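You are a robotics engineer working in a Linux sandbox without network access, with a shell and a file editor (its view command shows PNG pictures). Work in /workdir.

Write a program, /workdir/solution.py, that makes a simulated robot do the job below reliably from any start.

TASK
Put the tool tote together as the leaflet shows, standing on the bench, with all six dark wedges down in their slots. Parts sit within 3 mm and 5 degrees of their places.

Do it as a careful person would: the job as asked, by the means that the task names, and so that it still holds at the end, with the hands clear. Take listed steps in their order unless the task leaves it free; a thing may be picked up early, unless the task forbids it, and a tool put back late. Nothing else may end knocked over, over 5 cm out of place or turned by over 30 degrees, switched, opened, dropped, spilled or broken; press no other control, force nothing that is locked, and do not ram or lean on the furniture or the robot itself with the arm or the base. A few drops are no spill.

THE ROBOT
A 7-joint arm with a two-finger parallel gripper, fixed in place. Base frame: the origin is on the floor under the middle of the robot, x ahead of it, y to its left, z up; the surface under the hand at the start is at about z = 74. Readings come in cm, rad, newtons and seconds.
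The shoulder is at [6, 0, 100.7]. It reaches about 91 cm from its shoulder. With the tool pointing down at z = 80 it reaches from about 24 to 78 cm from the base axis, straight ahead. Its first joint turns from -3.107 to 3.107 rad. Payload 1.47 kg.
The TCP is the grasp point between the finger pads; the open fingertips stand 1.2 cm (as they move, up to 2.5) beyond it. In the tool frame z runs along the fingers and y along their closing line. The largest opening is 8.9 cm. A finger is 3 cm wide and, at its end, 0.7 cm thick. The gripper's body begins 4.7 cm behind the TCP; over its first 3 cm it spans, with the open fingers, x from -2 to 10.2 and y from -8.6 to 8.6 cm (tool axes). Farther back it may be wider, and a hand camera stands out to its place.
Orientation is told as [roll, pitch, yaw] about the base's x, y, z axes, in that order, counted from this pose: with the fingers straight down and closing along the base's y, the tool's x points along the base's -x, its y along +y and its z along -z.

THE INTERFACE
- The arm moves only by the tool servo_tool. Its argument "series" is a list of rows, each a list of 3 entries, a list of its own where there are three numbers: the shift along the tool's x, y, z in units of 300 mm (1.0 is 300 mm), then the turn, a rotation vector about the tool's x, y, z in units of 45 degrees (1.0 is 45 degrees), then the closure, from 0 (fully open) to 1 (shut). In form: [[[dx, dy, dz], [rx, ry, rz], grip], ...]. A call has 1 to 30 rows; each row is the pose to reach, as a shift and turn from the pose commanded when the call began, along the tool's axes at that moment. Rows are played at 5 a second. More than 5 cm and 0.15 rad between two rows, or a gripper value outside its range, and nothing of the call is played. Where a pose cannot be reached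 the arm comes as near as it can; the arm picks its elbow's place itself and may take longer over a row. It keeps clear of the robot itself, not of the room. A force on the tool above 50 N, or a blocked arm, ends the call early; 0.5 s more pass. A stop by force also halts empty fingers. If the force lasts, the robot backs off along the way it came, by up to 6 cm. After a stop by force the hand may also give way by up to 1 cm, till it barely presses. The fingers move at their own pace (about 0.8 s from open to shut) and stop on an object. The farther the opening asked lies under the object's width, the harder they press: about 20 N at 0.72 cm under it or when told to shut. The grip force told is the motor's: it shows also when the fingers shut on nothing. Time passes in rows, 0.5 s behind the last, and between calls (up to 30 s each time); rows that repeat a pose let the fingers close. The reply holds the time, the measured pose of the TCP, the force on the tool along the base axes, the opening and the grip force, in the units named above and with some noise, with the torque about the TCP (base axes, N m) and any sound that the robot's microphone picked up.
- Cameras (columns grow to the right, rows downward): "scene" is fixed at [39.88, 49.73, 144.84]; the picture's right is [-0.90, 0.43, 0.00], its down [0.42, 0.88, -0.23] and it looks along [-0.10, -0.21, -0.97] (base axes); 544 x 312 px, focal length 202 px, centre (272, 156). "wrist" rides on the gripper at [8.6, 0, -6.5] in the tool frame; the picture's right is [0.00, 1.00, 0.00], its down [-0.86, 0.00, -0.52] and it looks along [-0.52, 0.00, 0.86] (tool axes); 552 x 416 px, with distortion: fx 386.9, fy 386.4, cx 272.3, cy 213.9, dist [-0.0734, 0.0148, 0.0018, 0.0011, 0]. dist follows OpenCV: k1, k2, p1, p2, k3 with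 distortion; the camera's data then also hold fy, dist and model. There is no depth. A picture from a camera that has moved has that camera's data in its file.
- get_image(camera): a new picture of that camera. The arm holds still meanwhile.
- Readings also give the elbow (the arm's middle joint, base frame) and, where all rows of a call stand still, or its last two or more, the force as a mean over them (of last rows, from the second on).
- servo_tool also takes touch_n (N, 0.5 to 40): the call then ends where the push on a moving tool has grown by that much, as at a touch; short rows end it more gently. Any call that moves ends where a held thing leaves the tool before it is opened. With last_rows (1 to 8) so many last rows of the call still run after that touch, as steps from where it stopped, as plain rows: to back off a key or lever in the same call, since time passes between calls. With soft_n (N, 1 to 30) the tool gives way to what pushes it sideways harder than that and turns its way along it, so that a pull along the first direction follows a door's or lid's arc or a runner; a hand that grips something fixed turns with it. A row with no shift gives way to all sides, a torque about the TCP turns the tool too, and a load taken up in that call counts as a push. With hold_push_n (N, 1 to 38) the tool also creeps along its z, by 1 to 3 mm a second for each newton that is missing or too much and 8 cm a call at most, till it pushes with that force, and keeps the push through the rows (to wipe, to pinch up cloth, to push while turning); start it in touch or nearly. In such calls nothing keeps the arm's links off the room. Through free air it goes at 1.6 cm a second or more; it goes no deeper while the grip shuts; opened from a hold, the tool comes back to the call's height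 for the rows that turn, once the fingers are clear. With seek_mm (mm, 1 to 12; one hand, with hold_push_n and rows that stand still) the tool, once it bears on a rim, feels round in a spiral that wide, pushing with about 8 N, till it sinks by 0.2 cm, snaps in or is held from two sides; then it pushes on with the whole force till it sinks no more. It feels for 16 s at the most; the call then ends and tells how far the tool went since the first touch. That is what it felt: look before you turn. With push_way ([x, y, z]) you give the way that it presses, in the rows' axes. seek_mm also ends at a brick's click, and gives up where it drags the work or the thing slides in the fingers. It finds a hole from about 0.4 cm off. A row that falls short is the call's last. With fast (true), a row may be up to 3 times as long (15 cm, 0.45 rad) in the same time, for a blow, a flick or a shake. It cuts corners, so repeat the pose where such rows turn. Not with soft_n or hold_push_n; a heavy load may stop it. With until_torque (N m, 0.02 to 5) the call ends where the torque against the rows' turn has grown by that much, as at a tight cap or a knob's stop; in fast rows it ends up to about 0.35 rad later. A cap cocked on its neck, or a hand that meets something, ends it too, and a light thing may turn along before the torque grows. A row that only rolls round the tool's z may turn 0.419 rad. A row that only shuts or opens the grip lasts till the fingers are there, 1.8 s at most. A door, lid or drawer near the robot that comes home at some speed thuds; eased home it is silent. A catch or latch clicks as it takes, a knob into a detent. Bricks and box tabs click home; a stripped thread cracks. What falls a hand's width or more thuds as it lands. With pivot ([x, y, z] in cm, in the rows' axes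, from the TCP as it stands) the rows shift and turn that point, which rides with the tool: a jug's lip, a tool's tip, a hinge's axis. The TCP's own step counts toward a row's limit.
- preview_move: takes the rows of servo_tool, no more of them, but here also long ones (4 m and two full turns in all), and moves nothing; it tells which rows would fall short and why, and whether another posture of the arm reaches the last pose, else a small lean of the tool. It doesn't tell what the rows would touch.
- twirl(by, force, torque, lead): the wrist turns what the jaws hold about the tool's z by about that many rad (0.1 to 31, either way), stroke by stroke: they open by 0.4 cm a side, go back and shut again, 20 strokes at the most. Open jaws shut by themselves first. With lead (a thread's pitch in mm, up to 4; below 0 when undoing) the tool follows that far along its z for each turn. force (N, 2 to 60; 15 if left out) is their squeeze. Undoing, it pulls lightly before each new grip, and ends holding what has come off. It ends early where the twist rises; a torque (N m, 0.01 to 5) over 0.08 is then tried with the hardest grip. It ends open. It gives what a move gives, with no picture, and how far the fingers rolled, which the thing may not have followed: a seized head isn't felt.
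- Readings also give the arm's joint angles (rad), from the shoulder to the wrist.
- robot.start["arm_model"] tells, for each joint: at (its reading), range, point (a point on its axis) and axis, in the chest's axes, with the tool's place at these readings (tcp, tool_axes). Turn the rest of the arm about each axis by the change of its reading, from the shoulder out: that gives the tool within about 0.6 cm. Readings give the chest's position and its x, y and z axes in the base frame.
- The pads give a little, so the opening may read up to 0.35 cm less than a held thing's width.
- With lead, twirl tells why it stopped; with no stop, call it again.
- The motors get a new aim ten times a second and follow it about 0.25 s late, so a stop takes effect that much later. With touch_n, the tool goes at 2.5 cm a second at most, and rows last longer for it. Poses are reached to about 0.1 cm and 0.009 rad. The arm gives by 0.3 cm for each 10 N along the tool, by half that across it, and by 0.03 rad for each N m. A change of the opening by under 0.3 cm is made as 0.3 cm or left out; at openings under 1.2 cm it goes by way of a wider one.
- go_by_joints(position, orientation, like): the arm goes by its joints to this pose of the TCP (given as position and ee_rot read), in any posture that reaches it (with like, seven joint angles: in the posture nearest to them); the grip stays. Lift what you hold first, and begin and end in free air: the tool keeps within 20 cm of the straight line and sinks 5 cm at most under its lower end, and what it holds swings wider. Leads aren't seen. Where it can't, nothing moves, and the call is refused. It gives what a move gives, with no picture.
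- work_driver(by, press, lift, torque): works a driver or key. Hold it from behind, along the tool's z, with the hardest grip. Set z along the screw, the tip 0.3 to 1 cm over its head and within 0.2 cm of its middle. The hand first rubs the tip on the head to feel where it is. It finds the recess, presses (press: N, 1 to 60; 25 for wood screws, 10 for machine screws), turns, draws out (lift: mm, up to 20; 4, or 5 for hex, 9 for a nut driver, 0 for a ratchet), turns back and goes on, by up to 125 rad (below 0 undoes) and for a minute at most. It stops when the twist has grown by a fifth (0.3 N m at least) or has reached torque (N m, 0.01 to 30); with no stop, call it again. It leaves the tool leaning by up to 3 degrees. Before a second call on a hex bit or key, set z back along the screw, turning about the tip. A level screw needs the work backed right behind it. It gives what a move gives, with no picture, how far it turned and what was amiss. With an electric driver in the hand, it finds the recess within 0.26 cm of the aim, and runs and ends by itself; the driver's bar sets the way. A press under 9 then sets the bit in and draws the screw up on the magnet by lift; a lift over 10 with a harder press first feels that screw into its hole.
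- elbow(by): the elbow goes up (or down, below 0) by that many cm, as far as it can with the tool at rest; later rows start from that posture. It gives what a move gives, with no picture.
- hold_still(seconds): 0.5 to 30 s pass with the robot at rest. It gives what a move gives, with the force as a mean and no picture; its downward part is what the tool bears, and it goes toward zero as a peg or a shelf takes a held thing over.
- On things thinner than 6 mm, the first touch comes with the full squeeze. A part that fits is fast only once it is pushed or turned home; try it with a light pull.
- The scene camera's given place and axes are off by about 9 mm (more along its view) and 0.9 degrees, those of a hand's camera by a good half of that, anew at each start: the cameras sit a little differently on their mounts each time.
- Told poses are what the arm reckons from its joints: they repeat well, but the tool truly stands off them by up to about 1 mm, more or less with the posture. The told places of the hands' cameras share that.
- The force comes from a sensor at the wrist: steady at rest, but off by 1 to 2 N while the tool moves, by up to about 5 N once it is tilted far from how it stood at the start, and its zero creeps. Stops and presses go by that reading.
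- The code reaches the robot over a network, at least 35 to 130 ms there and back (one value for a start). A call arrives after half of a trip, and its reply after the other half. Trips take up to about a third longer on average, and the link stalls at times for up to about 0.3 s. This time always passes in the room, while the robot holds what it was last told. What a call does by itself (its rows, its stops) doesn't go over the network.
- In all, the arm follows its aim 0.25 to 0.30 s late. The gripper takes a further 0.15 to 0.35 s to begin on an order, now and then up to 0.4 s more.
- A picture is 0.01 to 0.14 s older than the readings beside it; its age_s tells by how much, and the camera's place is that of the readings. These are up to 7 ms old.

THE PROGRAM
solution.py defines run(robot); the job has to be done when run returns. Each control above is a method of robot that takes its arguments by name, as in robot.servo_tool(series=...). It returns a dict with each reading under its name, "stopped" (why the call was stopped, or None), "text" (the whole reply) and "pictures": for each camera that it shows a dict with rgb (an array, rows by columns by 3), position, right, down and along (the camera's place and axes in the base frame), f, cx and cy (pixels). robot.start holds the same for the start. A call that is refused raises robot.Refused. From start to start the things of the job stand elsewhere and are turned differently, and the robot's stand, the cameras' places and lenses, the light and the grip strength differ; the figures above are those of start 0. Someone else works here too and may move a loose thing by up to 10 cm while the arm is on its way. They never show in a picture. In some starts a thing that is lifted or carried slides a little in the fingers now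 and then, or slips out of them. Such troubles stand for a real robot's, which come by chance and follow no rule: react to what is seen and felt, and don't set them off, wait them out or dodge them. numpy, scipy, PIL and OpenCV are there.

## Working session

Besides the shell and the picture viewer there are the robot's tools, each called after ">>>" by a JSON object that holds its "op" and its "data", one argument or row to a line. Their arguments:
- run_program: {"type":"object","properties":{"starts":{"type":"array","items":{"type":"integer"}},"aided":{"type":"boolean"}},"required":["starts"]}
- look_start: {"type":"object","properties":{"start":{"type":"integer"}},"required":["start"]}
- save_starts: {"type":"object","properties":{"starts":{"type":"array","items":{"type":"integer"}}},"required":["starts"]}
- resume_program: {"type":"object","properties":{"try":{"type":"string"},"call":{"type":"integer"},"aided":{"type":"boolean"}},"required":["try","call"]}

Start 0 reads:
clock: 0.0
position: [42.47, 18.4, 109.16]
ee_rot: [0.0, 0.0, 0.002]
ft_force: [0.0, 0.0, 0.0]
wrist_torque: [0.0, 0.0, 0.0]
opening: 8.88
gripper_force: 0.1
joint angles: [1.403, -0.353, -0.77, 1.925, -0.244, 1.477, -2.456]
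elbow: [8.51, -7.09, 129.49]
chest position: [0.02, -0.02, 100.7]
chest axes: [[1.0, 0.0004, 0.0], [-0.0004, 1.0, 0.0], [0.0, 0.0, 1.0]]
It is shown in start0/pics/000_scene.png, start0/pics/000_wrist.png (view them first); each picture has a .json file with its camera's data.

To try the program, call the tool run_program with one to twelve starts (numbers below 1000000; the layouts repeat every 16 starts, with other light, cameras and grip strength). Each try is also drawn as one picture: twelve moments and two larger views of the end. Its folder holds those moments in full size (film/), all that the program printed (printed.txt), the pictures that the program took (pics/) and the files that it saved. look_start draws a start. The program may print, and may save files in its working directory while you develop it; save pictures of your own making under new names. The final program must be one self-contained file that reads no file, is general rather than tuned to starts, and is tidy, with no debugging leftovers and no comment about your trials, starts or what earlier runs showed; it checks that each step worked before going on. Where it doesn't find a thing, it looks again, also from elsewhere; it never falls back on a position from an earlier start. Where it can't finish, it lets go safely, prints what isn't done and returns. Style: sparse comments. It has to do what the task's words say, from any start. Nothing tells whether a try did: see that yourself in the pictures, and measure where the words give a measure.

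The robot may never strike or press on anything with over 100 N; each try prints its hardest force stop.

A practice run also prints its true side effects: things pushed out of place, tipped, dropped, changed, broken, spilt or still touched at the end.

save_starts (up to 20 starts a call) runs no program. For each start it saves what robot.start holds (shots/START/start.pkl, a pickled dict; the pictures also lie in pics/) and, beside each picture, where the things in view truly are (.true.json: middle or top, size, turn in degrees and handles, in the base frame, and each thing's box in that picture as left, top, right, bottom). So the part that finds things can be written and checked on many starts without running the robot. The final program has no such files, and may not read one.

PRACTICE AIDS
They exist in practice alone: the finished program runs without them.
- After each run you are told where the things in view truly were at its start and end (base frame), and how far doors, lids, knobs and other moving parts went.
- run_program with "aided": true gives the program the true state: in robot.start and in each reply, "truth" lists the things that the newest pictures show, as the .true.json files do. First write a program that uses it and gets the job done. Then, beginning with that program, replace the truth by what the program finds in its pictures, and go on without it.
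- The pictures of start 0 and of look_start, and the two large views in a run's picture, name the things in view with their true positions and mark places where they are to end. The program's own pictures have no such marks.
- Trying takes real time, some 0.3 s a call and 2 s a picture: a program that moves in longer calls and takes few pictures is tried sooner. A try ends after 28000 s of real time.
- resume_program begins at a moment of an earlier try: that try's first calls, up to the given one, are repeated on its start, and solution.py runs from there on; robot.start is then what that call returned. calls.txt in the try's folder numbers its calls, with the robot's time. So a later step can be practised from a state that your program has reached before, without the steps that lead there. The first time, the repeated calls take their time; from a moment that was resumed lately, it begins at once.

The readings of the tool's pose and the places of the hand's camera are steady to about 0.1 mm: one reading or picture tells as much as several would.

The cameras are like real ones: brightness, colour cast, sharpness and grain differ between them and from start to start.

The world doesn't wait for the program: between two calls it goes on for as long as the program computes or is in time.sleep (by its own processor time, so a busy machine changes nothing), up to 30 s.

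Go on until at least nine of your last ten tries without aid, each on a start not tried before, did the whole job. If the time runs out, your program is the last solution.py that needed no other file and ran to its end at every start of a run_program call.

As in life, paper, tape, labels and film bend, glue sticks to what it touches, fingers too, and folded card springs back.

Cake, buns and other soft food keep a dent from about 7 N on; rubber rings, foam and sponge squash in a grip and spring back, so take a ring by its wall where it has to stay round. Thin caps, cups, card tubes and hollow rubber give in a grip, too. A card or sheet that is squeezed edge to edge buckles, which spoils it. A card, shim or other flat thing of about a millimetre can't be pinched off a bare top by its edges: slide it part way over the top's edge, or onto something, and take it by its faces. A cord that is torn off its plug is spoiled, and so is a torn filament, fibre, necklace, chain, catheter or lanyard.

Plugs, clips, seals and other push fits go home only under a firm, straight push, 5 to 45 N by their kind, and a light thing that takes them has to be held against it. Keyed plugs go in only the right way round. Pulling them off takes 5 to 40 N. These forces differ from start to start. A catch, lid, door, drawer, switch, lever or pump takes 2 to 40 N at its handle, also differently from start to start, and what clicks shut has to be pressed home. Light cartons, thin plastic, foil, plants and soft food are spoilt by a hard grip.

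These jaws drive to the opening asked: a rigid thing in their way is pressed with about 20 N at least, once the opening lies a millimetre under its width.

```bash
cd /workdir; ls -laR . | head -50; cat start0/pics/*.json; nproc; free -g; python3 -V
```

```text
.:
total 16
drwxr-xr-x  4 agent agent 4096 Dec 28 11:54 .
drwxr-xr-x 22 root  root  4096 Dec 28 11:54 ..
drwxr-xr-x  2 agent agent 4096 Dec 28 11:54 pics
drwxr-xr-x  3 agent agent 4096 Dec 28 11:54 start0

./pics:
total 8
drwxr-xr-x 2 agent agent 4096 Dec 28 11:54 .
drwxr-xr-x 4 agent agent 4096 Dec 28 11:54 ..

./start0:
total 12
drwxr-xr-x 3 agent agent 4096 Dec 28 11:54 .
drwxr-xr-x 4 agent agent 4096 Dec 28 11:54 ..
drwxr-xr-x 2 agent agent 4096 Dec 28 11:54 pics

./start0/pics:
total 644
drwxr-xr-x 2 agent agent   4096 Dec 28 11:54 .
drwxr-xr-x 3 agent agent   4096 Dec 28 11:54 ..
-rw-r--r-- 1 agent agent    195 Jan  1  1970 000_scene.json
-rw-r--r-- 1 agent agent 317641 Jan  1  1970 000_scene.png
-rw-r--r-- 1 agent agent    270 Jan  1  1970 000_wrist.json
-rw-r--r-- 1 agent agent 322141 Jan  1  1970 000_wrist.png
{"position": [39.88, 49.73, 144.84], "right": [-0.9008, 0.4342, 0.0], "down": [0.4227, 0.877, -0.2285], "along": [-0.0992, -0.2058, -0.9735], "f": 201.8, "cx": 272.0, "cy": 156.0, "age_s": 0.102}{"position": [33.83, 18.37, 115.53], "right": [-0.0027, 1.0, 0.0008], "down": [0.8555, 0.0019, 0.5179], "along": [0.5179, 0.002, -0.8555], "f": 386.9, "cx": 272.3, "cy": 213.9, "fy": 386.4, "dist": [-0.0734, 0.0148, 0.0018, 0.0011, 0], "model": "radial", "age_s": 0.034}2
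               total        used        free      shared  buff/cache   available
Mem:               3           0           3           0           0           3
Swap:              0           0           0
Python 3.13.15
```

View /workdir/start0/pics/000_scene.png

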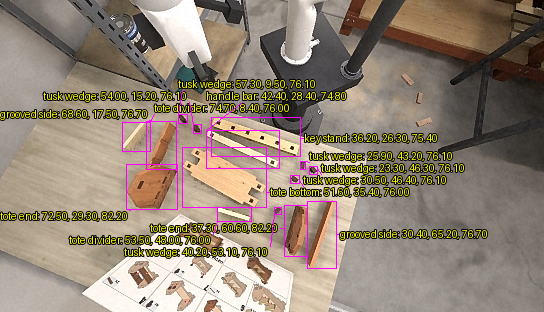

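View /workdir/start0/pics/000_wrist.png

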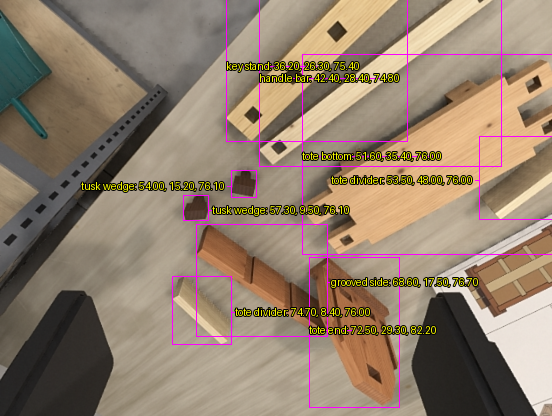

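>>> {"op": "save_starts", "data": {
  "starts": [0,1,2,3,4,5,6,7,8,9,10,11,12,13,14,15]
}}

```text
shots/0: start.pkl, pics/000_scene.true.json, pics/000_wrist.true.json
shots/1: start.pkl, pics/000_scene.true.json, pics/000_wrist.true.json
shots/2: start.pkl, pics/000_scene.true.json, pics/000_wrist.true.json
shots/3: start.pkl, pics/000_scene.true.json, pics/000_wrist.true.json
shots/4: start.pkl, pics/000_scene.true.json, pics/000_wrist.true.json
shots/5: start.pkl, pics/000_scene.true.json, pics/000_wrist.true.json
shots/6: start.pkl, pics/000_scene.true.json, pics/000_wrist.true.json
shots/7: start.pkl, pics/000_scene.true.json, pics/000_wrist.true.json
shots/8: start.pkl, pics/000_scene.true.json, pics/000_wrist.true.json
shots/9: start.pkl, pics/000_scene.true.json, pics/000_wrist.true.json
shots/10: start.pkl, pics/000_scene.true.json, pics/000_wrist.true.json
shots/11: start.pkl, pics/000_scene.true.json, pics/000_wrist.true.json
shots/12: start.pkl, pics/000_scene.true.json, pics/000_wrist.true.json
shots/13: start.pkl, pics/000_scene.true.json, pics/000_wrist.true.json
shots/14: start.pkl, pics/000_scene.true.json, pics/000_wrist.true.json
shots/15: start.pkl, pics/000_scene.true.json, pics/000_wrist.true.json
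```

>>> {"op": "look_start", "data": {
  "start": 1
}}

```text
clock: 0.0
position: [44.71, -11.86, 107.68]
ee_rot: [0.0, 0.0, 0.0]
ft_force: [0.0, 0.0, 0.0]
wrist_torque: [0.0, 0.0, 0.0]
opening: 8.87
gripper_force: 0.0
joint angles: [-0.759, -0.274, 0.394, 1.986, 0.106, 1.41, 2.747]
elbow: [5.0, 3.71, 130.2]
chest position: [-0.01, -0.0, 100.72]
chest axes: [[1.0, 0.0004, 0.0], [-0.0004, 1.0, 0.0], [0.0, 0.0, 1.0]]
pictures: runs/002_start1/pics/000_scene.png, runs/002_start1/pics/000_wrist.png
```

```bash
cd /workdir; ls -R shots/0 runs; cat shots/0/pics/000_scene.true.json; echo; cat shots/0/pics/000_wrist.true.json; python3 -c "
import pickle
s=pickle.load(open('shots/0/start.pkl','rb'))
for k,v in s.items():
    if k!='pictures': print(k,':',v)
for k,v in s['pictures'].items():
    print(k,{a:(b if a!='rgb' else b.shape) for a,b in v.items()})
"
```

```text
runs:
002_start1

runs/002_start1:
pics

runs/002_start1/pics:
000_scene.json
000_scene.png
000_wrist.json
000_wrist.png

shots/0:
pics
start.pkl

shots/0/pics:
000_scene.json
000_scene.png
000_scene.true.json
000_wrist.json
000_wrist.png
000_wrist.true.json
{"time_s": 0.0, "things": [{"name": "tote bottom", "centre": [51.6, 35.4, 76.0], "size": [28.0, 9.9, 4.0], "yaw": -54.0, "tilt": 0, "foot_top_z": [74.0, 78.0], "box": [182, 147, 266, 207]}, {"name": "tote end", "centre": [37.3, 60.6, 82.2], "size": [3.4, 13.8, 16.4], "yaw": -43.0, "tilt": 0, "foot_top_z": [74.0, 90.4], "box": [284, 205, 307, 256]}, {"name": "tote end", "centre": [72.5, 29.3, 82.2], "size": [3.4, 13.8, 16.4], "yaw": 135.0, "tilt": 0, "foot_top_z": [74.0, 90.4], "box": [126, 164, 177, 209]}, {"name": "grooved side", "centre": [30.4, 65.2, 76.7], "size": [20.9, 1.2, 5.4], "yaw": 42.0, "tilt": 0, "foot_top_z": [74.0, 79.4], "box": [307, 201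, 336, 268]}, {"name": "grooved side", "centre": [68.6, 17.5, 76.7], "size": [20.9, 1.2, 5.4], "yaw": 48.0, "tilt": 0, "foot_top_z": [74.0, 79.4], "box": [146, 121, 176, 169]}, {"name": "tote divider", "centre": [53.5, 48.0, 76.0], "size": [10.7, 1.2, 4.0], "yaw": 138.0, "tilt": 0, "foot_top_z": [74.0, 78.0], "box": [217, 207, 251, 221]}, {"name": "tote divider", "centre": [74.7, 8.4, 76.0], "size": [10.7, 1.2, 4.0], "yaw": -147.0, "tilt": 0, "foot_top_z": [74.0, 78.0], "box": [122, 122, 150, 151]}, {"name": "handle bar", "centre": [42.4, 28.4, 74.8], "size": [28.0, 2.4, 1.6], "yaw": -50.0, "tilt": 0, "foot_top_z": [74.0, 75.6], "box": [206, 130, 279, 168]}, {"name": "tusk wedge", "centre": [40.2, 53.1, 76.1], "size": [1.2, 2.4, 4.2], "yaw": -76.0, "tilt": 0, "foot_top_z": [74.0, 78.2], "box": [274, 207, 281, 214]}, {"name": "tusk wedge", "centre": [23.3, 46.3, 76.1], "size": [1.2, 2.4, 4.2], "yaw": 10.0, "tilt": 0, "foot_top_z": [74.0, 78.2], "box": [309, 166, 317, 174]}, {"name": "tusk wedge", "centre": [25.9, 43.2, 76.1], "size": [1.2, 2.4, 4.2], "yaw": -35.0, "tilt": 0, "foot_top_z": [74.0, 78.2], "box": [300, 161, 305, 169]}, {"name": "tusk wedge", "centre": [54.0, 15.2, 76.1], "size": [1.2, 2.4, 4.2], "yaw": 167.0, "tilt": 0, "foot_top_z": [74.0, 78.2], "box": [193, 124, 201, 133]}, {"name": "tusk wedge", "centre": [30.5, 46.4, 76.1], "size": [1.2, 2.4, 4.2], "yaw": -154.0, "tilt": 0, "foot_top_z": [74.0, 78.2], "box": [290, 175, 299, 183]}, {"name": "tusk wedge", "centre": [57.3, 9.5, 76.1], "size": [1.2, 2.4, 4.2], "yaw": 5.0, "tilt": 0, "foot_top_z": [74.0, 78.2], "box": [178, 114, 187, 123]}, {"name": "key stand", "centre": [36.2, 26.3, 75.4], "size": [32.4, 3.6, 2.8], "yaw": -45.0, "tilt": 0, "foot_top_z": [74.0, 76.8], "box": [211, 117, 300, 156]}]}
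{"time_s": 0.0, "things": [{"name": "tote bottom", "centre": [51.6, 35.4, 76.0], "size": [28.0, 9.9, 4.0], "yaw": -54.0, "tilt": 0, "foot_top_z": [74.0, 78.0], "box": [302, 54, 563, 254]}, {"name": "tote end", "centre": [37.3, 60.6, 82.2], "size": [3.4, 13.8, 16.4], "yaw": -43.0, "tilt": 0, "foot_top_z": [74.0, 90.4]}, {"name": "tote end", "centre": [72.5, 29.3, 82.2], "size": [3.4, 13.8, 16.4], "yaw": 135.0, "tilt": 0, "foot_top_z": [74.0, 90.4], "box": [309, 257, 399, 407]}, {"name": "grooved side", "centre": [30.4, 65.2, 76.7], "size": [20.9, 1.2, 5.4], "yaw": 42.0, "tilt": 0, "foot_top_z": [74.0, 79.4]}, {"name": "grooved side", "centre": [68.6, 17.5, 76.7], "size": [20.9, 1.2, 5.4], "yaw": 48.0, "tilt": 0, "foot_top_z": [74.0, 79.4], "box": [196, 224, 327, 336]}, {"name": "tote divider", "centre": [53.5, 48.0, 76.0], "size": [10.7, 1.2, 4.0], "yaw": 138.0, "tilt": 0, "foot_top_z": [74.0, 78.0], "box": [479, 136, 564, 219]}, {"name": "tote divider", "centre": [74.7, 8.4, 76.0], "size": [10.7, 1.2, 4.0], "yaw": -147.0, "tilt": 0, "foot_top_z": [74.0, 78.0], "box": [172, 276, 231, 344]}, {"name": "handle bar", "centre": [42.4, 28.4, 74.8], "size": [28.0, 2.4, 1.6], "yaw": -50.0, "tilt": 0, "foot_top_z": [74.0, 75.6], "box": [259, -8, 501, 166]}, {"name": "tusk wedge", "centre": [40.2, 53.1, 76.1], "size": [1.2, 2.4, 4.2], "yaw": -76.0, "tilt": 0, "foot_top_z": [74.0, 78.2]}, {"name": "tusk wedge", "centre": [23.3, 46.3, 76.1], "size": [1.2, 2.4, 4.2], "yaw": 10.0, "tilt": 0, "foot_top_z": [74.0, 78.2]}, {"name": "tusk wedge", "centre": [25.9, 43.2, 76.1], "size": [1.2, 2.4, 4.2], "yaw": -35.0, "tilt": 0, "foot_top_z": [74.0, 78.2]}, {"name": "tusk wedge", "centre": [54.0, 15.2, 76.1], "size": [1.2, 2.4, 4.2], "yaw": 167.0, "tilt": 0, "foot_top_z": [74.0, 78.2], "box":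 [231, 170, 256, 197]}, {"name": "tusk wedge", "centre": [30.5, 46.4, 76.1], "size": [1.2, 2.4, 4.2], "yaw": -154.0, "tilt": 0, "foot_top_z": [74.0, 78.2]}, {"name": "tusk wedge", "centre": [57.3, 9.5, 76.1], "size": [1.2, 2.4, 4.2], "yaw": 5.0, "tilt": 0, "foot_top_z": [74.0, 78.2], "box": [183, 195, 208, 220]}, {"name": "key stand", "centre": [36.2, 26.3, 75.4], "size": [32.4, 3.6, 2.8], "yaw": -45.0, "tilt": 0, "foot_top_z": [74.0, 76.8], "box": [226, -8, 407, 141]}]}stopped : None
text : clock: 0.0
position: [42.47, 18.4, 109.16]
ee_rot: [0.0, 0.0, 0.002]
ft_force: [0.0, 0.0, 0.0]
wrist_torque: [0.0, 0.0, 0.0]
opening: 8.88
gripper_force: 0.1
joint angles: [1.403, -0.353, -0.77, 1.925, -0.244, 1.477, -2.456]
elbow: [8.51, -7.09, 129.49]
chest position: [0.02, -0.02, 100.7]
chest axes: [[1.0, 0.0004, 0.0], [-0.0004, 1.0, 0.0], [0.0, 0.0, 1.0]]
clock : 0.0
position : [42.47, 18.4, 109.16]
ee_rot : [0.0, 0.0, 0.002]
ft_force : [0.0, 0.0, 0.0]
wrist_torque : [0.0, 0.0, 0.0]
opening : 8.88
gripper_force : 0.1
joint angles : [1.403, -0.353, -0.77, 1.925, -0.244, 1.477, -2.456]
elbow : [8.51, -7.09, 129.49]
chest position : [0.02, -0.02, 100.7]
chest axes : [[1.0, 0.0004, 0.0], [-0.0004, 1.0, 0.0], [0.0, 0.0, 1.0]]
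arm_model : {'at': [1.4029, -0.35238, -0.77021, 1.9244, -0.24365, 1.47707, -2.45603], 'range': [[-3.05433, 3.05433], [-2.02458, 2.05949], [-3.05433, 3.05433], [-0.05236, 3.15905], [-3.05433, 3.05433], [-1.65806, 3.10669], [-3.05433, 3.05433]], 'point': [[6.0, 0.0, 0.0], [6.0, 0.0, 0.0], [4.31, -9.97, 27.5], [8.51, -7.09, 28.8], [36.59, 13.54, 33.11], [36.59, 13.54, 33.11], [42.47, 18.37, 23.42]], 'axis': [[0.0, 0.0, 1.0], [-0.9859, 0.1671, 0.0], [-0.0577, -0.3403, 0.9386], [-0.5984, 0.7643, 0.2403], [0.7696, 0.6318, -0.0927], [-0.6345, 0.773, 0.0002], [0.0005, 0.0007, -1.0]], 'slides': [False, False, False, False, False, False, False], 'tcp': [42.48, 18.38, 8.44], 'tool_axes': [[-1.0, -0.0018, -0.0005], [-0.0018, 1.0, 0.0007], [0.0005, 0.0007, -1.0]]}
scene {'position': array([ 39.88,  49.73, 144.84]), 'right': array([-0.9008,  0.4342,  0.    ]), 'down': array([ 0.4227,  0.877 , -0.2285]), 'along': array([-0.0992, -0.2058, -0.9735]), 'f': 201.8, 'cx': 272.0, 'cy': 156.0, 'age_s': 0.102, 'rgb': (312, 544, 3)}
wrist {'position': array([ 33.83,  18.37, 115.53]), 'right': array([-2.7e-03,  1.0e+00,  8.0e-04]), 'down': array([0.8555, 0.0019, 0.5179]), 'along': array([ 0.5179,  0.002 , -0.8555]), 'f': 386.9, 'cx': 272.3, 'cy': 213.9, 'fy': 386.4, 'dist': array([-0.0734,  0.0148,  0.0018,  0.0011,  0.    ]), 'model': 'radial', 'age_s': 0.034, 'rgb': (416, 552, 3)}
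```

View /workdir/runs/002_start1/pics/000_scene.png

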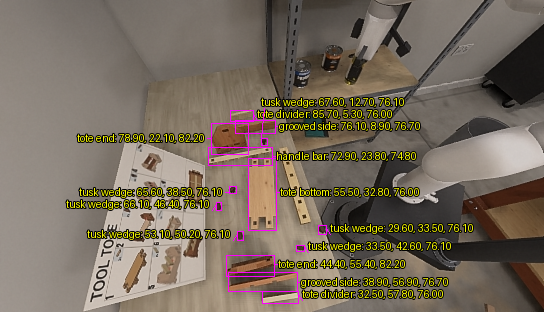

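View /workdir/runs/002_start1/pics/000_wrist.png

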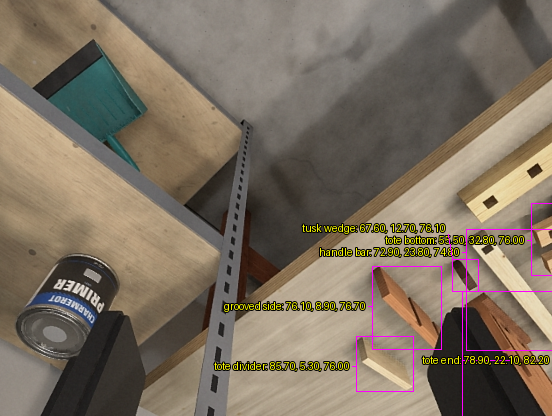

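```bash
cd /workdir; mkdir -p tmp; cat > tmp/mont.py <<'E'
import cv2,numpy as np,json,pickle
for k in range(2):
    ims=[]
    for s in range(8*k,8*k+8):
        im=cv2.imread(f'shots/{s}/pics/000_scene.png'); im=cv2.resize(im,None,fx=1.5,fy=1.5,interpolation=cv2.INTER_CUBIC)
        cv2.putText(im,str(s),(5,30),0,1,(0,255,255),2); ims.append(im)
    print([i.shape for i in ims])
    cv2.imwrite(f'tmp/m{k}.png',np.vstack([np.hstack(ims[i:i+2]) for i in range(0,8,2)]))
for s in range(16):
    st=pickle.load(open(f'shots/{s}/start.pkl','rb'))
    print('==',s,st['position'],st['ee_rot'],st['chest position'],st['pictures']['scene']['position'],st['pictures']['scene']['along'],st['pictures']['scene']['f'],st['pictures']['wrist']['f'])
    for t in json.load(open(f'shots/{s}/pics/000_scene.true.json'))['things']:
        print('   ',t['name'],t['centre'],t['size'],t['yaw'],t['tilt'])
E
python3 tmp/mont.py
```

```text
[(468, 816, 3), (468, 816, 3), (468, 816, 3), (468, 816, 3), (468, 816, 3), (468, 816, 3), (468, 816, 3), (468, 816, 3)]
[(468, 816, 3), (468, 816, 3), (468, 816, 3), (468, 816, 3), (468, 816, 3), (468, 816, 3), (468, 816, 3), (468, 816, 3)]
== 0 [42.47, 18.4, 109.16] [0.0, 0.0, 0.002] [0.02, -0.02, 100.7] [ 39.88  49.73 144.84] [-0.0992 -0.2058 -0.9735] 201.8 386.9
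    tote bottom [51.6, 35.4, 76.0] [28.0, 9.9, 4.0] -54.0 0
    tote end [37.3, 60.6, 82.2] [3.4, 13.8, 16.4] -43.0 0
    tote end [72.5, 29.3, 82.2] [3.4, 13.8, 16.4] 135.0 0
    grooved side [30.4, 65.2, 76.7] [20.9, 1.2, 5.4] 42.0 0
    grooved side [68.6, 17.5, 76.7] [20.9, 1.2, 5.4] 48.0 0
    tote divider [53.5, 48.0, 76.0] [10.7, 1.2, 4.0] 138.0 0
    tote divider [74.7, 8.4, 76.0] [10.7, 1.2, 4.0] -147.0 0
    handle bar [42.4, 28.4, 74.8] [28.0, 2.4, 1.6] -50.0 0
    tusk wedge [40.2, 53.1, 76.1] [1.2, 2.4, 4.2] -76.0 0
    tusk wedge [23.3, 46.3, 76.1] [1.2, 2.4, 4.2] 10.0 0
    tusk wedge [25.9, 43.2, 76.1] [1.2, 2.4, 4.2] -35.0 0
    tusk wedge [54.0, 15.2, 76.1] [1.2, 2.4, 4.2] 167.0 0
    tusk wedge [30.5, 46.4, 76.1] [1.2, 2.4, 4.2] -154.0 0
    tusk wedge [57.3, 9.5, 76.1] [1.2, 2.4, 4.2] 5.0 0
    key stand [36.2, 26.3, 75.4] [32.4, 3.6, 2.8] -45.0 0
== 1 [44.71, -11.86, 107.68] [0.0, 0.0, 0.0] [-0.01, -0.0, 100.72] [ 40.33  49.49 145.01] [ 0.2527 -0.4007 -0.8807] 181.9 386.9
    tote bottom [55.5, 32.8, 76.0] [28.0, 9.9, 4.0] -56.0 0
    tote end [44.4, 55.4, 82.2] [3.4, 13.8, 16.4] -46.0 0
    tote end [78.9, 22.1, 82.2] [3.4, 13.8, 16.4] 137.0 0
    grooved side [38.9, 56.9, 76.7] [20.9, 1.2, 5.4] 41.0 0
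    grooved side [76.1, 8.9, 76.7] [20.9, 1.2, 5.4] 42.0 0
    tote divider [32.5, 57.8, 76.0] [10.7, 1.2, 4.0] 39.0 0
    tote divider [85.7, 5.3, 76.0] [10.7, 1.2, 4.0] 48.0 0
    handle bar [72.9, 23.8, 74.8] [28.0, 2.4, 1.6] -136.0 0
    tusk wedge [66.1, 46.4, 76.1] [1.2, 2.4, 4.2] 43.0 0
    tusk wedge [33.5, 42.6, 76.1] [1.2, 2.4, 4.2] -71.0 0
    tusk wedge [53.1, 50.2, 76.1] [1.2, 2.4, 4.2] 44.0 0
    tusk wedge [29.6, 33.5, 76.1] [1.2, 2.4, 4.2] -119.0 0
    tusk wedge [67.6, 12.7, 76.1] [1.2, 2.4, 4.2] 130.0 0
    tusk wedge [65.6, 38.5, 76.1] [1.2, 2.4, 4.2] -12.0 0
== 2 [17.03, 33.2, 103.12] [-0.002, 0.0, 0.0] [-0.01, -0.0, 100.69] [ 40.08  64.34 144.45] [ 0.0452 -0.3691 -0.9283] 239.3 386.9
    tote bottom [45.6, 49.3, 76.0] [28.0, 9.9, 4.0] 129.0 0
    tote end [31.6, 62.6, 82.2] [3.4, 13.8, 16.4] -58.0 0
    tote end [65.7, 28.5, 82.2] [3.4, 13.8, 16.4] 149.0 0
    grooved side [24.5, 71.0, 76.7] [20.9, 1.2, 5.4] 46.0 0
    grooved side [72.3, 22.2, 76.7] [20.9, 1.2, 5.4] 60.0 0
    tote divider [17.0, 49.8, 76.0] [10.7, 1.2, 4.0] 161.0 0
    tote divider [78.3, 4.9, 76.0] [10.7, 1.2, 4.0] -125.0 0
    handle bar [41.5, 34.1, 74.8] [28.0, 2.4, 1.6] -31.0 0
    tusk wedge [25.3, 64.6, 76.1] [1.2, 2.4, 4.2] 127.0 0
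    tusk wedge [29.2, 47.3, 76.1] [1.2, 2.4, 4.2] -89.0 0
    tusk wedge [57.5, 33.2, 76.1] [1.2, 2.4, 4.2] -151.0 0
    tusk wedge [25.0, 54.5, 76.1] [1.2, 2.4, 4.2] 25.0 0
    tusk wedge [64.2, 39.0, 76.1] [1.2, 2.4, 4.2] -61.0 0
    tusk wedge [54.6, 16.5, 76.1] [1.2, 2.4, 4.2] -71.0 0
    key stand [32.7, 29.9, 75.4] [32.4, 3.6, 2.8] -45.0 0
== 3 [44.45, 2.24, 102.04] [0.0, 0.0, 0.0] [0.0, 0.0, 100.7] [ 22.36  49.61 144.98] [ 0.2846 -0.3107 -0.9069] 220.1 386.9
    tote bottom [51.1, 37.4, 76.0] [28.0, 9.9, 4.0] 141.0 0
    tote end [33.2, 58.0, 82.2] [3.4, 13.8, 16.4] -35.0 0
    tote end [67.0, 22.7, 82.2] [3.4, 13.8, 16.4] 121.0 0
    grooved side [24.2, 63.6, 76.7] [20.9, 1.2, 5.4] 40.0 0
    grooved side [75.0, 18.4, 76.7] [20.9, 1.2, 5.4] 62.0 0
    tote divider [9.9, 45.3, 76.0] [10.7, 1.2, 4.0] 137.0 0
    tote divider [47.0, 27.3, 76.0] [10.7, 1.2, 4.0] -42.0 0
    handle bar [37.8, 25.2, 74.8] [28.0, 2.4, 1.6] -46.0 0
    tusk wedge [39.3, 51.6, 76.1] [1.2, 2.4, 4.2] 106.0 0
    tusk wedge [54.1, 12.5, 76.1] [1.2, 2.4, 4.2] -50.0 0
    tusk wedge [29.6, 40.3, 76.1] [1.2, 2.4, 4.2] -92.0 0
    tusk wedge [36.4, 48.2, 76.1] [1.2, 2.4, 4.2] 16.0 0
    tusk wedge [31.0, 45.6, 76.1] [1.2, 2.4, 4.2] 69.0 0
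    tusk wedge [47.2, 8.9, 76.1] [1.2, 2.4, 4.2] -70.0 0
    key stand [32.7, 22.8, 75.4] [32.4, 3.6, 2.8] -45.0 0
== 4 [45.71, 7.42, 100.96] [0.0, 0.0, 0.0] [0.03, 0.0, 100.71] [ 22.12  64.37 145.04] [ 0.0963 -0.4965 -0.8627] 233.0 386.9
    tote bottom [43.8, 39.4, 76.0] [28.0, 9.9, 4.0] -65.0 0
    tote end [30.3, 53.0, 82.2] [3.4, 13.8, 16.4] -47.0 0
    tote end [67.0, 20.7, 82.2] [3.4, 13.8, 16.4] 131.0 0
    grooved side [25.3, 57.3, 76.7] [20.9, 1.2, 5.4] 58.0 0
    grooved side [74.0, 17.6, 76.7] [20.9, 1.2, 5.4] 43.0 0
    tote divider [9.0, 47.8, 76.0] [10.7, 1.2, 4.0] 63.0 0
    tote divider [55.0, 10.8, 76.0] [10.7, 1.2, 4.0] -137.0 0
    handle bar [28.1, 29.2, 74.8] [28.0, 2.4, 1.6] 141.0 0
    tusk wedge [13.1, 32.5, 76.1] [1.2, 2.4, 4.2] 177.0 0
    tusk wedge [17.6, 44.2, 76.1] [1.2, 2.4, 4.2] 76.0 0
    tusk wedge [30.7, 34.4, 76.1] [1.2, 2.4, 4.2] 61.0 0
    tusk wedge [35.6, 29.7, 76.1] [1.2, 2.4, 4.2] 93.0 0
    tusk wedge [45.8, 19.4, 76.1] [1.2, 2.4, 4.2] -152.0 0
    tusk wedge [47.8, 0.9, 76.1] [1.2, 2.4, 4.2] -156.0 0
    key stand [29.1, 19.2, 75.4] [32.4, 3.6, 2.8] -45.0 0
== 5 [38.29, 8.31, 110.31] [0.002, 0.0, -0.001] [0.0, 0.01, 100.7] [  5.06  64.18 145.1 ] [ 0.042  -0.6401 -0.7672] 187.6 386.9
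    tote bottom [46.0, 29.0, 76.0] [28.0, 9.9, 4.0] -45.0 0
    tote end [31.3, 47.1, 82.2] [3.4, 13.8, 16.4] -57.0 0
    tote end [62.0, 17.2, 82.2] [3.4, 13.8, 16.4] 143.0 0
    grooved side [22.0, 49.2, 76.7] [20.9, 1.2, 5.4] 48.0 0
    grooved side [74.8, 16.2, 76.7] [20.9, 1.2, 5.4] 44.0 0
    tote divider [17.9, 52.4, 76.0] [10.7, 1.2, 4.0] 59.0 0
    tote divider [63.0, -4.2, 76.0] [10.7, 1.2, 4.0] 30.0 0
    handle bar [37.3, 18.5, 74.8] [28.0, 2.4, 1.6] -47.0 0
    tusk wedge [31.0, 38.0, 76.1] [1.2, 2.4, 4.2] 1.0 0
    tusk wedge [45.9, 39.3, 76.1] [1.2, 2.4, 4.2] 51.0 0
    tusk wedge [58.4, 34.9, 76.1] [1.2, 2.4, 4.2] 145.0 0
    tusk wedge [15.4, 37.5, 76.1] [1.2, 2.4, 4.2] 146.0 0
    tusk wedge [45.9, 17.2, 76.1] [1.2, 2.4, 4.2] 92.0 0
    tusk wedge [54.2, 1.4, 76.1] [1.2, 2.4, 4.2] -127.0 0
    key stand [32.7, 15.7, 75.4] [32.4, 3.6, 2.8] -45.0 0
== 6 [42.68, -26.36, 110.77] [0.002, 0.0, 0.002] [0.01, 0.01, 100.7] [ 39.84  49.21 145.09] [-0.119  -0.6194 -0.776 ] 196.3 386.9
    tote bottom [47.2, 5.7, 76.0] [28.0, 9.9, 4.0] -91.0 0
    tote end [55.4, 27.7, 82.2] [3.4, 13.8, 16.4] -77.0 0
    tote end [56.8, -15.5, 82.2] [3.4, 13.8, 16.4] 96.0 0
    grooved side [49.3, 35.7, 76.7] [20.9, 1.2, 5.4] 1.0 0
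    grooved side [38.9, -29.5, 76.7] [20.9, 1.2, 5.4] -9.0 0
    tote divider [56.3, 3.4, 76.0] [10.7, 1.2, 4.0] 82.0 0
    tote divider [71.4, -31.3, 76.0] [10.7, 1.2, 4.0] 35.0 0
    handle bar [36.8, -0.7, 74.8] [28.0, 2.4, 1.6] -90.0 0
    tusk wedge [31.8, 33.1, 76.1] [1.2, 2.4, 4.2] 127.0 0
    tusk wedge [24.6, -2.7, 76.1] [1.2, 2.4, 4.2] 43.0 0
    tusk wedge [58.7, 12.5, 76.1] [1.2, 2.4, 4.2] -35.0 0
    tusk wedge [39.1, 24.6, 76.1] [1.2, 2.4, 4.2] 142.0 0
    tusk wedge [32.4, 27.1, 76.1] [1.2, 2.4, 4.2] 64.0 0
    tusk wedge [41.0, -15.1, 76.1] [1.2, 2.4, 4.2] 135.0 0
== 7 [21.58, 39.99, 109.05] [-0.002, 0.0, 0.003] [0.01, 0.0, 100.71] [ 40.2   64.45 144.99] [ 0.1549 -0.4317 -0.8886] 214.3 386.9
    tote bottom [49.3, 42.3, 76.0] [28.0, 9.9, 4.0] -49.0 0
    tote end [24.8, 57.6, 82.2] [3.4, 13.8, 16.4] -38.0 0
    tote end [70.0, 31.8, 82.2] [3.4, 13.8, 16.4] 139.0 0
    grooved side [28.4, 69.8, 76.7] [20.9, 1.2, 5.4] 44.0 0
    grooved side [74.2, 26.5, 76.7] [20.9, 1.2, 5.4] 57.0 0
    tote divider [35.4, 43.4, 76.0] [10.7, 1.2, 4.0] -40.0 0
    tote divider [60.2, 17.7, 76.0] [10.7, 1.2, 4.0] -69.0 0
    handle bar [32.9, 31.8, 74.8] [28.0, 2.4, 1.6] -46.0 0
    tusk wedge [26.6, 44.2, 76.1] [1.2, 2.4, 4.2] -58.0 0
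    tusk wedge [19.6, 44.8, 76.1] [1.2, 2.4, 4.2] 128.0 0
    tusk wedge [9.8, 57.5, 76.1] [1.2, 2.4, 4.2] -118.0 0
    tusk wedge [46.9, 30.6, 76.1] [1.2, 2.4, 4.2] 16.0 0
    tusk wedge [40.2, 33.4, 76.1] [1.2, 2.4, 4.2] -48.0 0
    tusk wedge [49.8, 15.6, 76.1] [1.2, 2.4, 4.2] 12.0 0
    key stand [29.1, 26.3, 75.4] [32.4, 3.6, 2.8] -45.0 0
== 8 [39.15, -0.25, 107.66] [0.002, 0.002, 0.0] [0.02, 0.01, 100.69] [ 22.82  64.71 145.21] [ 0.6461 -0.2256 -0.7291] 169.0 386.9
    tote bottom [51.7, 41.2, 76.0] [28.0, 9.9, 4.0] 110.0 0
    tote end [36.0, 53.1, 82.2] [3.4, 13.8, 16.4] -47.0 0
    tote end [72.7, 21.8, 82.2] [3.4, 13.8, 16.4] 135.0 0
    grooved side [33.9, 59.7, 76.7] [20.9, 1.2, 5.4] 49.0 0
    grooved side [72.3, 13.2, 76.7] [20.9, 1.2, 5.4] 43.0 0
    tote divider [28.3, 61.6, 76.0] [10.7, 1.2, 4.0] -154.0 0
    tote divider [70.6, 0.0, 76.0] [10.7, 1.2, 4.0] -88.0 0
    handle bar [46.4, 24.8, 74.8] [28.0, 2.4, 1.6] -50.0 0
    tusk wedge [55.1, 9.4, 76.1] [1.2, 2.4, 4.2] -169.0 0
    tusk wedge [61.8, 12.3, 76.1] [1.2, 2.4, 4.2] -22.0 0
    tusk wedge [30.8, 41.4, 76.1] [1.2, 2.4, 4.2] -43.0 0
    tusk wedge [60.4, 19.1, 76.1] [1.2, 2.4, 4.2] -146.0 0
    tusk wedge [57.4, 3.9, 76.1] [1.2, 2.4, 4.2] -135.0 0
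    tusk wedge [74.0, 8.1, 76.1] [1.2, 2.4, 4.2] 73.0 0
    key stand [39.7, 22.8, 75.4] [32.4, 3.6, 2.8] -45.0 0
== 9 [43.59, 30.61, 109.55] [0.0, 0.0, 0.0] [0.01, -0.0, 100.7] [  5.81 -49.45 145.32] [ 0.6341  0.4308 -0.6421] 219.2 386.9
    tote bottom [53.1, -9.2, 76.0] [28.0, 9.9, 4.0] 117.0 0
    tote end [51.0, 15.3, 82.2] [3.4, 13.8, 16.4] -89.0 0
    tote end [51.0, -30.4, 82.2] [3.4, 13.8, 16.4] 108.0 0
    grooved side [38.1, 23.0, 76.7] [20.9, 1.2, 5.4] -4.0 0
    grooved side [54.0, -39.4, 76.7] [20.9, 1.2, 5.4] -1.0 0
    tote divider [47.5, 9.4, 76.0] [10.7, 1.2, 4.0] 14.0 0
    tote divider [50.8, -43.9, 76.0] [10.7, 1.2, 4.0] 16.0 0
    handle bar [38.6, -20.0, 74.8] [28.0, 2.4, 1.6] -91.0 0
    tusk wedge [32.8, 15.0, 76.1] [1.2, 2.4, 4.2] -46.0 0
    tusk wedge [39.1, 9.6, 76.1] [1.2, 2.4, 4.2] 137.0 0
    tusk wedge [28.5, -35.9, 76.1] [1.2, 2.4, 4.2] 124.0 0
    tusk wedge [34.1, -18.4, 76.1] [1.2, 2.4, 4.2] -144.0 0
    tusk wedge [34.3, 10.5, 76.1] [1.2, 2.4, 4.2] 82.0 0
    tusk wedge [35.5, -44.8, 76.1] [1.2, 2.4, 4.2] -35.0 0
== 10 [8.51, 48.62, 105.13] [0.002, 0.0, 0.0] [-0.0, 0.0, 100.7] [ 39.81  64.72 144.85] [-0.1455 -0.2182 -0.965 ] 224.1 386.9
    tote bottom [39.9, 39.6, 76.0] [28.0, 9.9, 4.0] -37.0 0
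    tote end [27.4, 57.5, 82.2] [3.4, 13.8, 16.4] -15.0 0
    tote end [59.8, 31.9, 82.2] [3.4, 13.8, 16.4] 143.0 0
    grooved side [28.2, 71.8, 76.7] [20.9, 1.2, 5.4] 33.0 0
    grooved side [57.4, 16.5, 76.7] [20.9, 1.2, 5.4] 34.0 0
    tote divider [13.6, 60.6, 76.0] [10.7, 1.2, 4.0] -28.0 0
    tote divider [83.4, 26.7, 76.0] [10.7, 1.2, 4.0] 77.0 0
    handle bar [29.5, 35.5, 74.8] [28.0, 2.4, 1.6] -45.0 0
    tusk wedge [37.9, 61.5, 76.1] [1.2, 2.4, 4.2] 36.0 0
    tusk wedge [9.5, 50.1, 76.1] [1.2, 2.4, 4.2] 171.0 0
    tusk wedge [41.0, 11.7, 76.1] [1.2, 2.4, 4.2] 127.0 0
    tusk wedge [54.3, 42.1, 76.1] [1.2, 2.4, 4.2] -14.0 0
    tusk wedge [38.7, 15.5, 76.1] [1.2, 2.4, 4.2] -136.0 0
    tusk wedge [9.1, 44.3, 76.1] [1.2, 2.4, 4.2] 109.0 0
    key stand [25.6, 29.9, 75.4] [32.4, 3.6, 2.8] -45.0 0
== 11 [19.66, 45.27, 102.85] [0.0, 0.0, 0.0] [-0.01, 0.0, 100.7] [ 40.12  64.57 144.88] [ 0.0995 -0.3311 -0.9383] 250.9 386.9
    tote bottom [41.5, 33.1, 76.0] [28.0, 9.9, 4.0] -48.0 0
    tote end [32.5, 58.5, 82.2] [3.4, 13.8, 16.4] -51.0 0
    tote end [58.9, 22.2, 82.2] [3.4, 13.8, 16.4] 121.0 0
    grooved side [27.2, 61.8, 76.7] [20.9, 1.2, 5.4] 44.0 0
    grooved side [66.1, 15.3, 76.7] [20.9, 1.2, 5.4] 56.0 0
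    tote divider [16.8, 41.3, 76.0] [10.7, 1.2, 4.0] 2.0 0
    tote divider [79.0, 8.4, 76.0] [10.7, 1.2, 4.0] 115.0 0
    handle bar [34.3, 24.9, 74.8] [28.0, 2.4, 1.6] -43.0 0
    tusk wedge [25.8, 16.3, 76.1] [1.2, 2.4, 4.2] 106.0 0
    tusk wedge [45.9, 49.2, 76.1] [1.2, 2.4, 4.2] 161.0 0
    tusk wedge [47.8, 12.0, 76.1] [1.2, 2.4, 4.2] 39.0 0
    tusk wedge [42.2, 45.1, 76.1] [1.2, 2.4, 4.2] -154.0 0
    tusk wedge [50.9, 7.7, 76.1] [1.2, 2.4, 4.2] -90.0 0
    tusk wedge [21.8, 20.3, 76.1] [1.2, 2.4, 4.2] 82.0 0
    key stand [29.1, 19.2, 75.4] [32.4, 3.6, 2.8] -45.0 0
== 12 [39.74, 10.13, 110.93] [0.0, 0.0, -0.004] [-0.01, 0.0, 100.71] [ 22.19  64.34 129.06] [ 0.1493 -0.5121 -0.8459] 167.3 386.9
    tote bottom [44.9, 37.1, 76.0] [28.0, 9.9, 4.0] 123.0 0
    tote end [25.6, 51.9, 82.2] [3.4, 13.8, 16.4] -51.0 0
    tote end [55.5, 13.3, 82.2] [3.4, 13.8, 16.4] 125.0 0
    grooved side [21.8, 54.9, 76.7] [20.9, 1.2, 5.4] 45.0 0
    grooved side [64.1, 10.9, 76.7] [20.9, 1.2, 5.4] 43.0 0
    tote divider [21.8, 64.0, 76.0] [10.7, 1.2, 4.0] -135.0 0
    tote divider [74.2, 2.4, 76.0] [10.7, 1.2, 4.0] 180.0 0
    handle bar [34.0, 30.9, 74.8] [28.0, 2.4, 1.6] -52.0 0
    tusk wedge [14.3, 38.6, 76.1] [1.2, 2.4, 4.2] -133.0 0
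    tusk wedge [24.0, 17.5, 76.1] [1.2, 2.4, 4.2] 175.0 0
    tusk wedge [44.4, 15.3, 76.1] [1.2, 2.4, 4.2] 126.0 0
    tusk wedge [45.0, 1.4, 76.1] [1.2, 2.4, 4.2] 143.0 0
    tusk wedge [66.3, 19.5, 76.1] [1.2, 2.4, 4.2] -77.0 0
    tusk wedge [51.0, 0.6, 76.1] [1.2, 2.4, 4.2] -144.0 0
    key stand [29.1, 19.2, 75.4] [32.4, 3.6, 2.8] -45.0 0
== 13 [42.86, -0.36, 108.85] [-0.002, 0.0, -0.002] [-0.0, 0.0, 100.69] [ 39.5   64.42 145.11] [-0.3855 -0.4564 -0.8019] 229.6 386.9
    tote bottom [47.1, 32.6, 76.0] [28.0, 9.9, 4.0] 134.0 0
    tote end [32.1, 47.3, 82.2] [3.4, 13.8, 16.4] -56.0 0
    tote end [62.6, 21.7, 82.2] [3.4, 13.8, 16.4] 123.0 0
    grooved side [21.8, 59.8, 76.7] [20.9, 1.2, 5.4] 64.0 0
    grooved side [70.0, 18.3, 76.7] [20.9, 1.2, 5.4] 42.0 0
    tote divider [15.8, 40.7, 76.0] [10.7, 1.2, 4.0] 134.0 0
    tote divider [79.4, 11.5, 76.0] [10.7, 1.2, 4.0] -8.0 0
    handle bar [34.1, 24.2, 74.8] [28.0, 2.4, 1.6] -45.0 0
    tusk wedge [12.8, 37.0, 76.1] [1.2, 2.4, 4.2] 73.0 0
    tusk wedge [47.5, 10.7, 76.1] [1.2, 2.4, 4.2] -26.0 0
    tusk wedge [56.4, 11.4, 76.1] [1.2, 2.4, 4.2] -75.0 0
    tusk wedge [57.0, 35.0, 76.1] [1.2, 2.4, 4.2] -83.0 0
    tusk wedge [41.3, 26.5, 76.1] [1.2, 2.4, 4.2] 30.0 0
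    tusk wedge [30.6, 35.5, 76.1] [1.2, 2.4, 4.2] 113.0 0
    key stand [29.1, 19.2, 75.4] [32.4, 3.6, 2.8] -45.0 0
== 14 [44.74, 11.8, 102.4] [0.0, 0.0, 0.002] [0.01, -0.0, 100.69] [ 22.44  64.45 145.07] [ 0.345  -0.4298 -0.8344] 239.6 386.9
    tote bottom [46.8, 26.7, 76.0] [28.0, 9.9, 4.0] 136.0 0
    tote end [38.6, 53.4, 82.2] [3.4, 13.8, 16.4] -39.0 0
    tote end [61.6, 11.8, 82.2] [3.4, 13.8, 16.4] 126.0 0
    grooved side [30.0, 54.0, 76.7] [20.9, 1.2, 5.4] 51.0 0
    grooved side [68.1, 7.3, 76.7] [20.9, 1.2, 5.4] 30.0 0
    tote divider [14.8, 42.5, 76.0] [10.7, 1.2, 4.0] 100.0 0
    tote divider [51.7, 6.8, 76.0] [10.7, 1.2, 4.0] 137.0 0
    handle bar [56.3, 34.6, 74.8] [28.0, 2.4, 1.6] 133.0 0
    tusk wedge [44.1, 9.3, 76.1] [1.2, 2.4, 4.2] 178.0 0
    tusk wedge [29.3, 39.6, 76.1] [1.2, 2.4, 4.2] -73.0 0
    tusk wedge [33.6, 25.7, 76.1] [1.2, 2.4, 4.2] -41.0 0
    tusk wedge [17.8, 27.2, 76.1] [1.2, 2.4, 4.2] -49.0 0
    tusk wedge [36.3, 19.3, 76.1] [1.2, 2.4, 4.2] 169.0 0
    tusk wedge [43.8, 16.8, 76.1] [1.2, 2.4, 4.2] 41.0 0
    key stand [32.7, 15.7, 75.4] [32.4, 3.6, 2.8] -45.0 0
    leaflet [69.9, 41.1, 87.3] [42.0, 19.3, 26.5] -46.0 0
== 15 [6.77, 50.95, 105.51] [0.0, 0.0, 0.0] [-0.02, -0.01, 100.7] [ 39.77  64.58 144.9 ] [-0.1799 -0.3321 -0.9259] 234.6 386.9
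    tote bottom [46.8, 38.0, 76.0] [28.0, 9.9, 4.0] -43.0 0
    tote end [32.9, 63.9, 82.2] [3.4, 13.8, 16.4] -41.0 0
    tote end [57.7, 23.8, 82.2] [3.4, 13.8, 16.4] 136.0 0
    grooved side [21.6, 59.4, 76.7] [20.9, 1.2, 5.4] 46.0 0
    grooved side [56.6, 12.3, 76.7] [20.9, 1.2, 5.4] 59.0 0
    tote divider [34.6, 78.3, 76.0] [10.7, 1.2, 4.0] 177.0 0
    tote divider [80.2, 24.8, 76.0] [10.7, 1.2, 4.0] 65.0 0
    handle bar [33.3, 33.8, 74.8] [28.0, 2.4, 1.6] -47.0 0
    tusk wedge [12.5, 36.4, 76.1] [1.2, 2.4, 4.2] 162.0 0
    tusk wedge [9.6, 52.5, 76.1] [1.2, 2.4, 4.2] 51.0 0
    tusk wedge [24.4, 56.6, 76.1] [1.2, 2.4, 4.2] 16.0 0
    tusk wedge [37.8, 54.0, 76.1] [1.2, 2.4, 4.2] 4.0 0
    tusk wedge [16.7, 44.3, 76.1] [1.2, 2.4, 4.2] -128.0 0
    tusk wedge [69.0, 9.0, 76.1] [1.2, 2.4, 4.2] -97.0 0
    key stand [29.1, 26.3, 75.4] [32.4, 3.6, 2.8] -45.0 0
```

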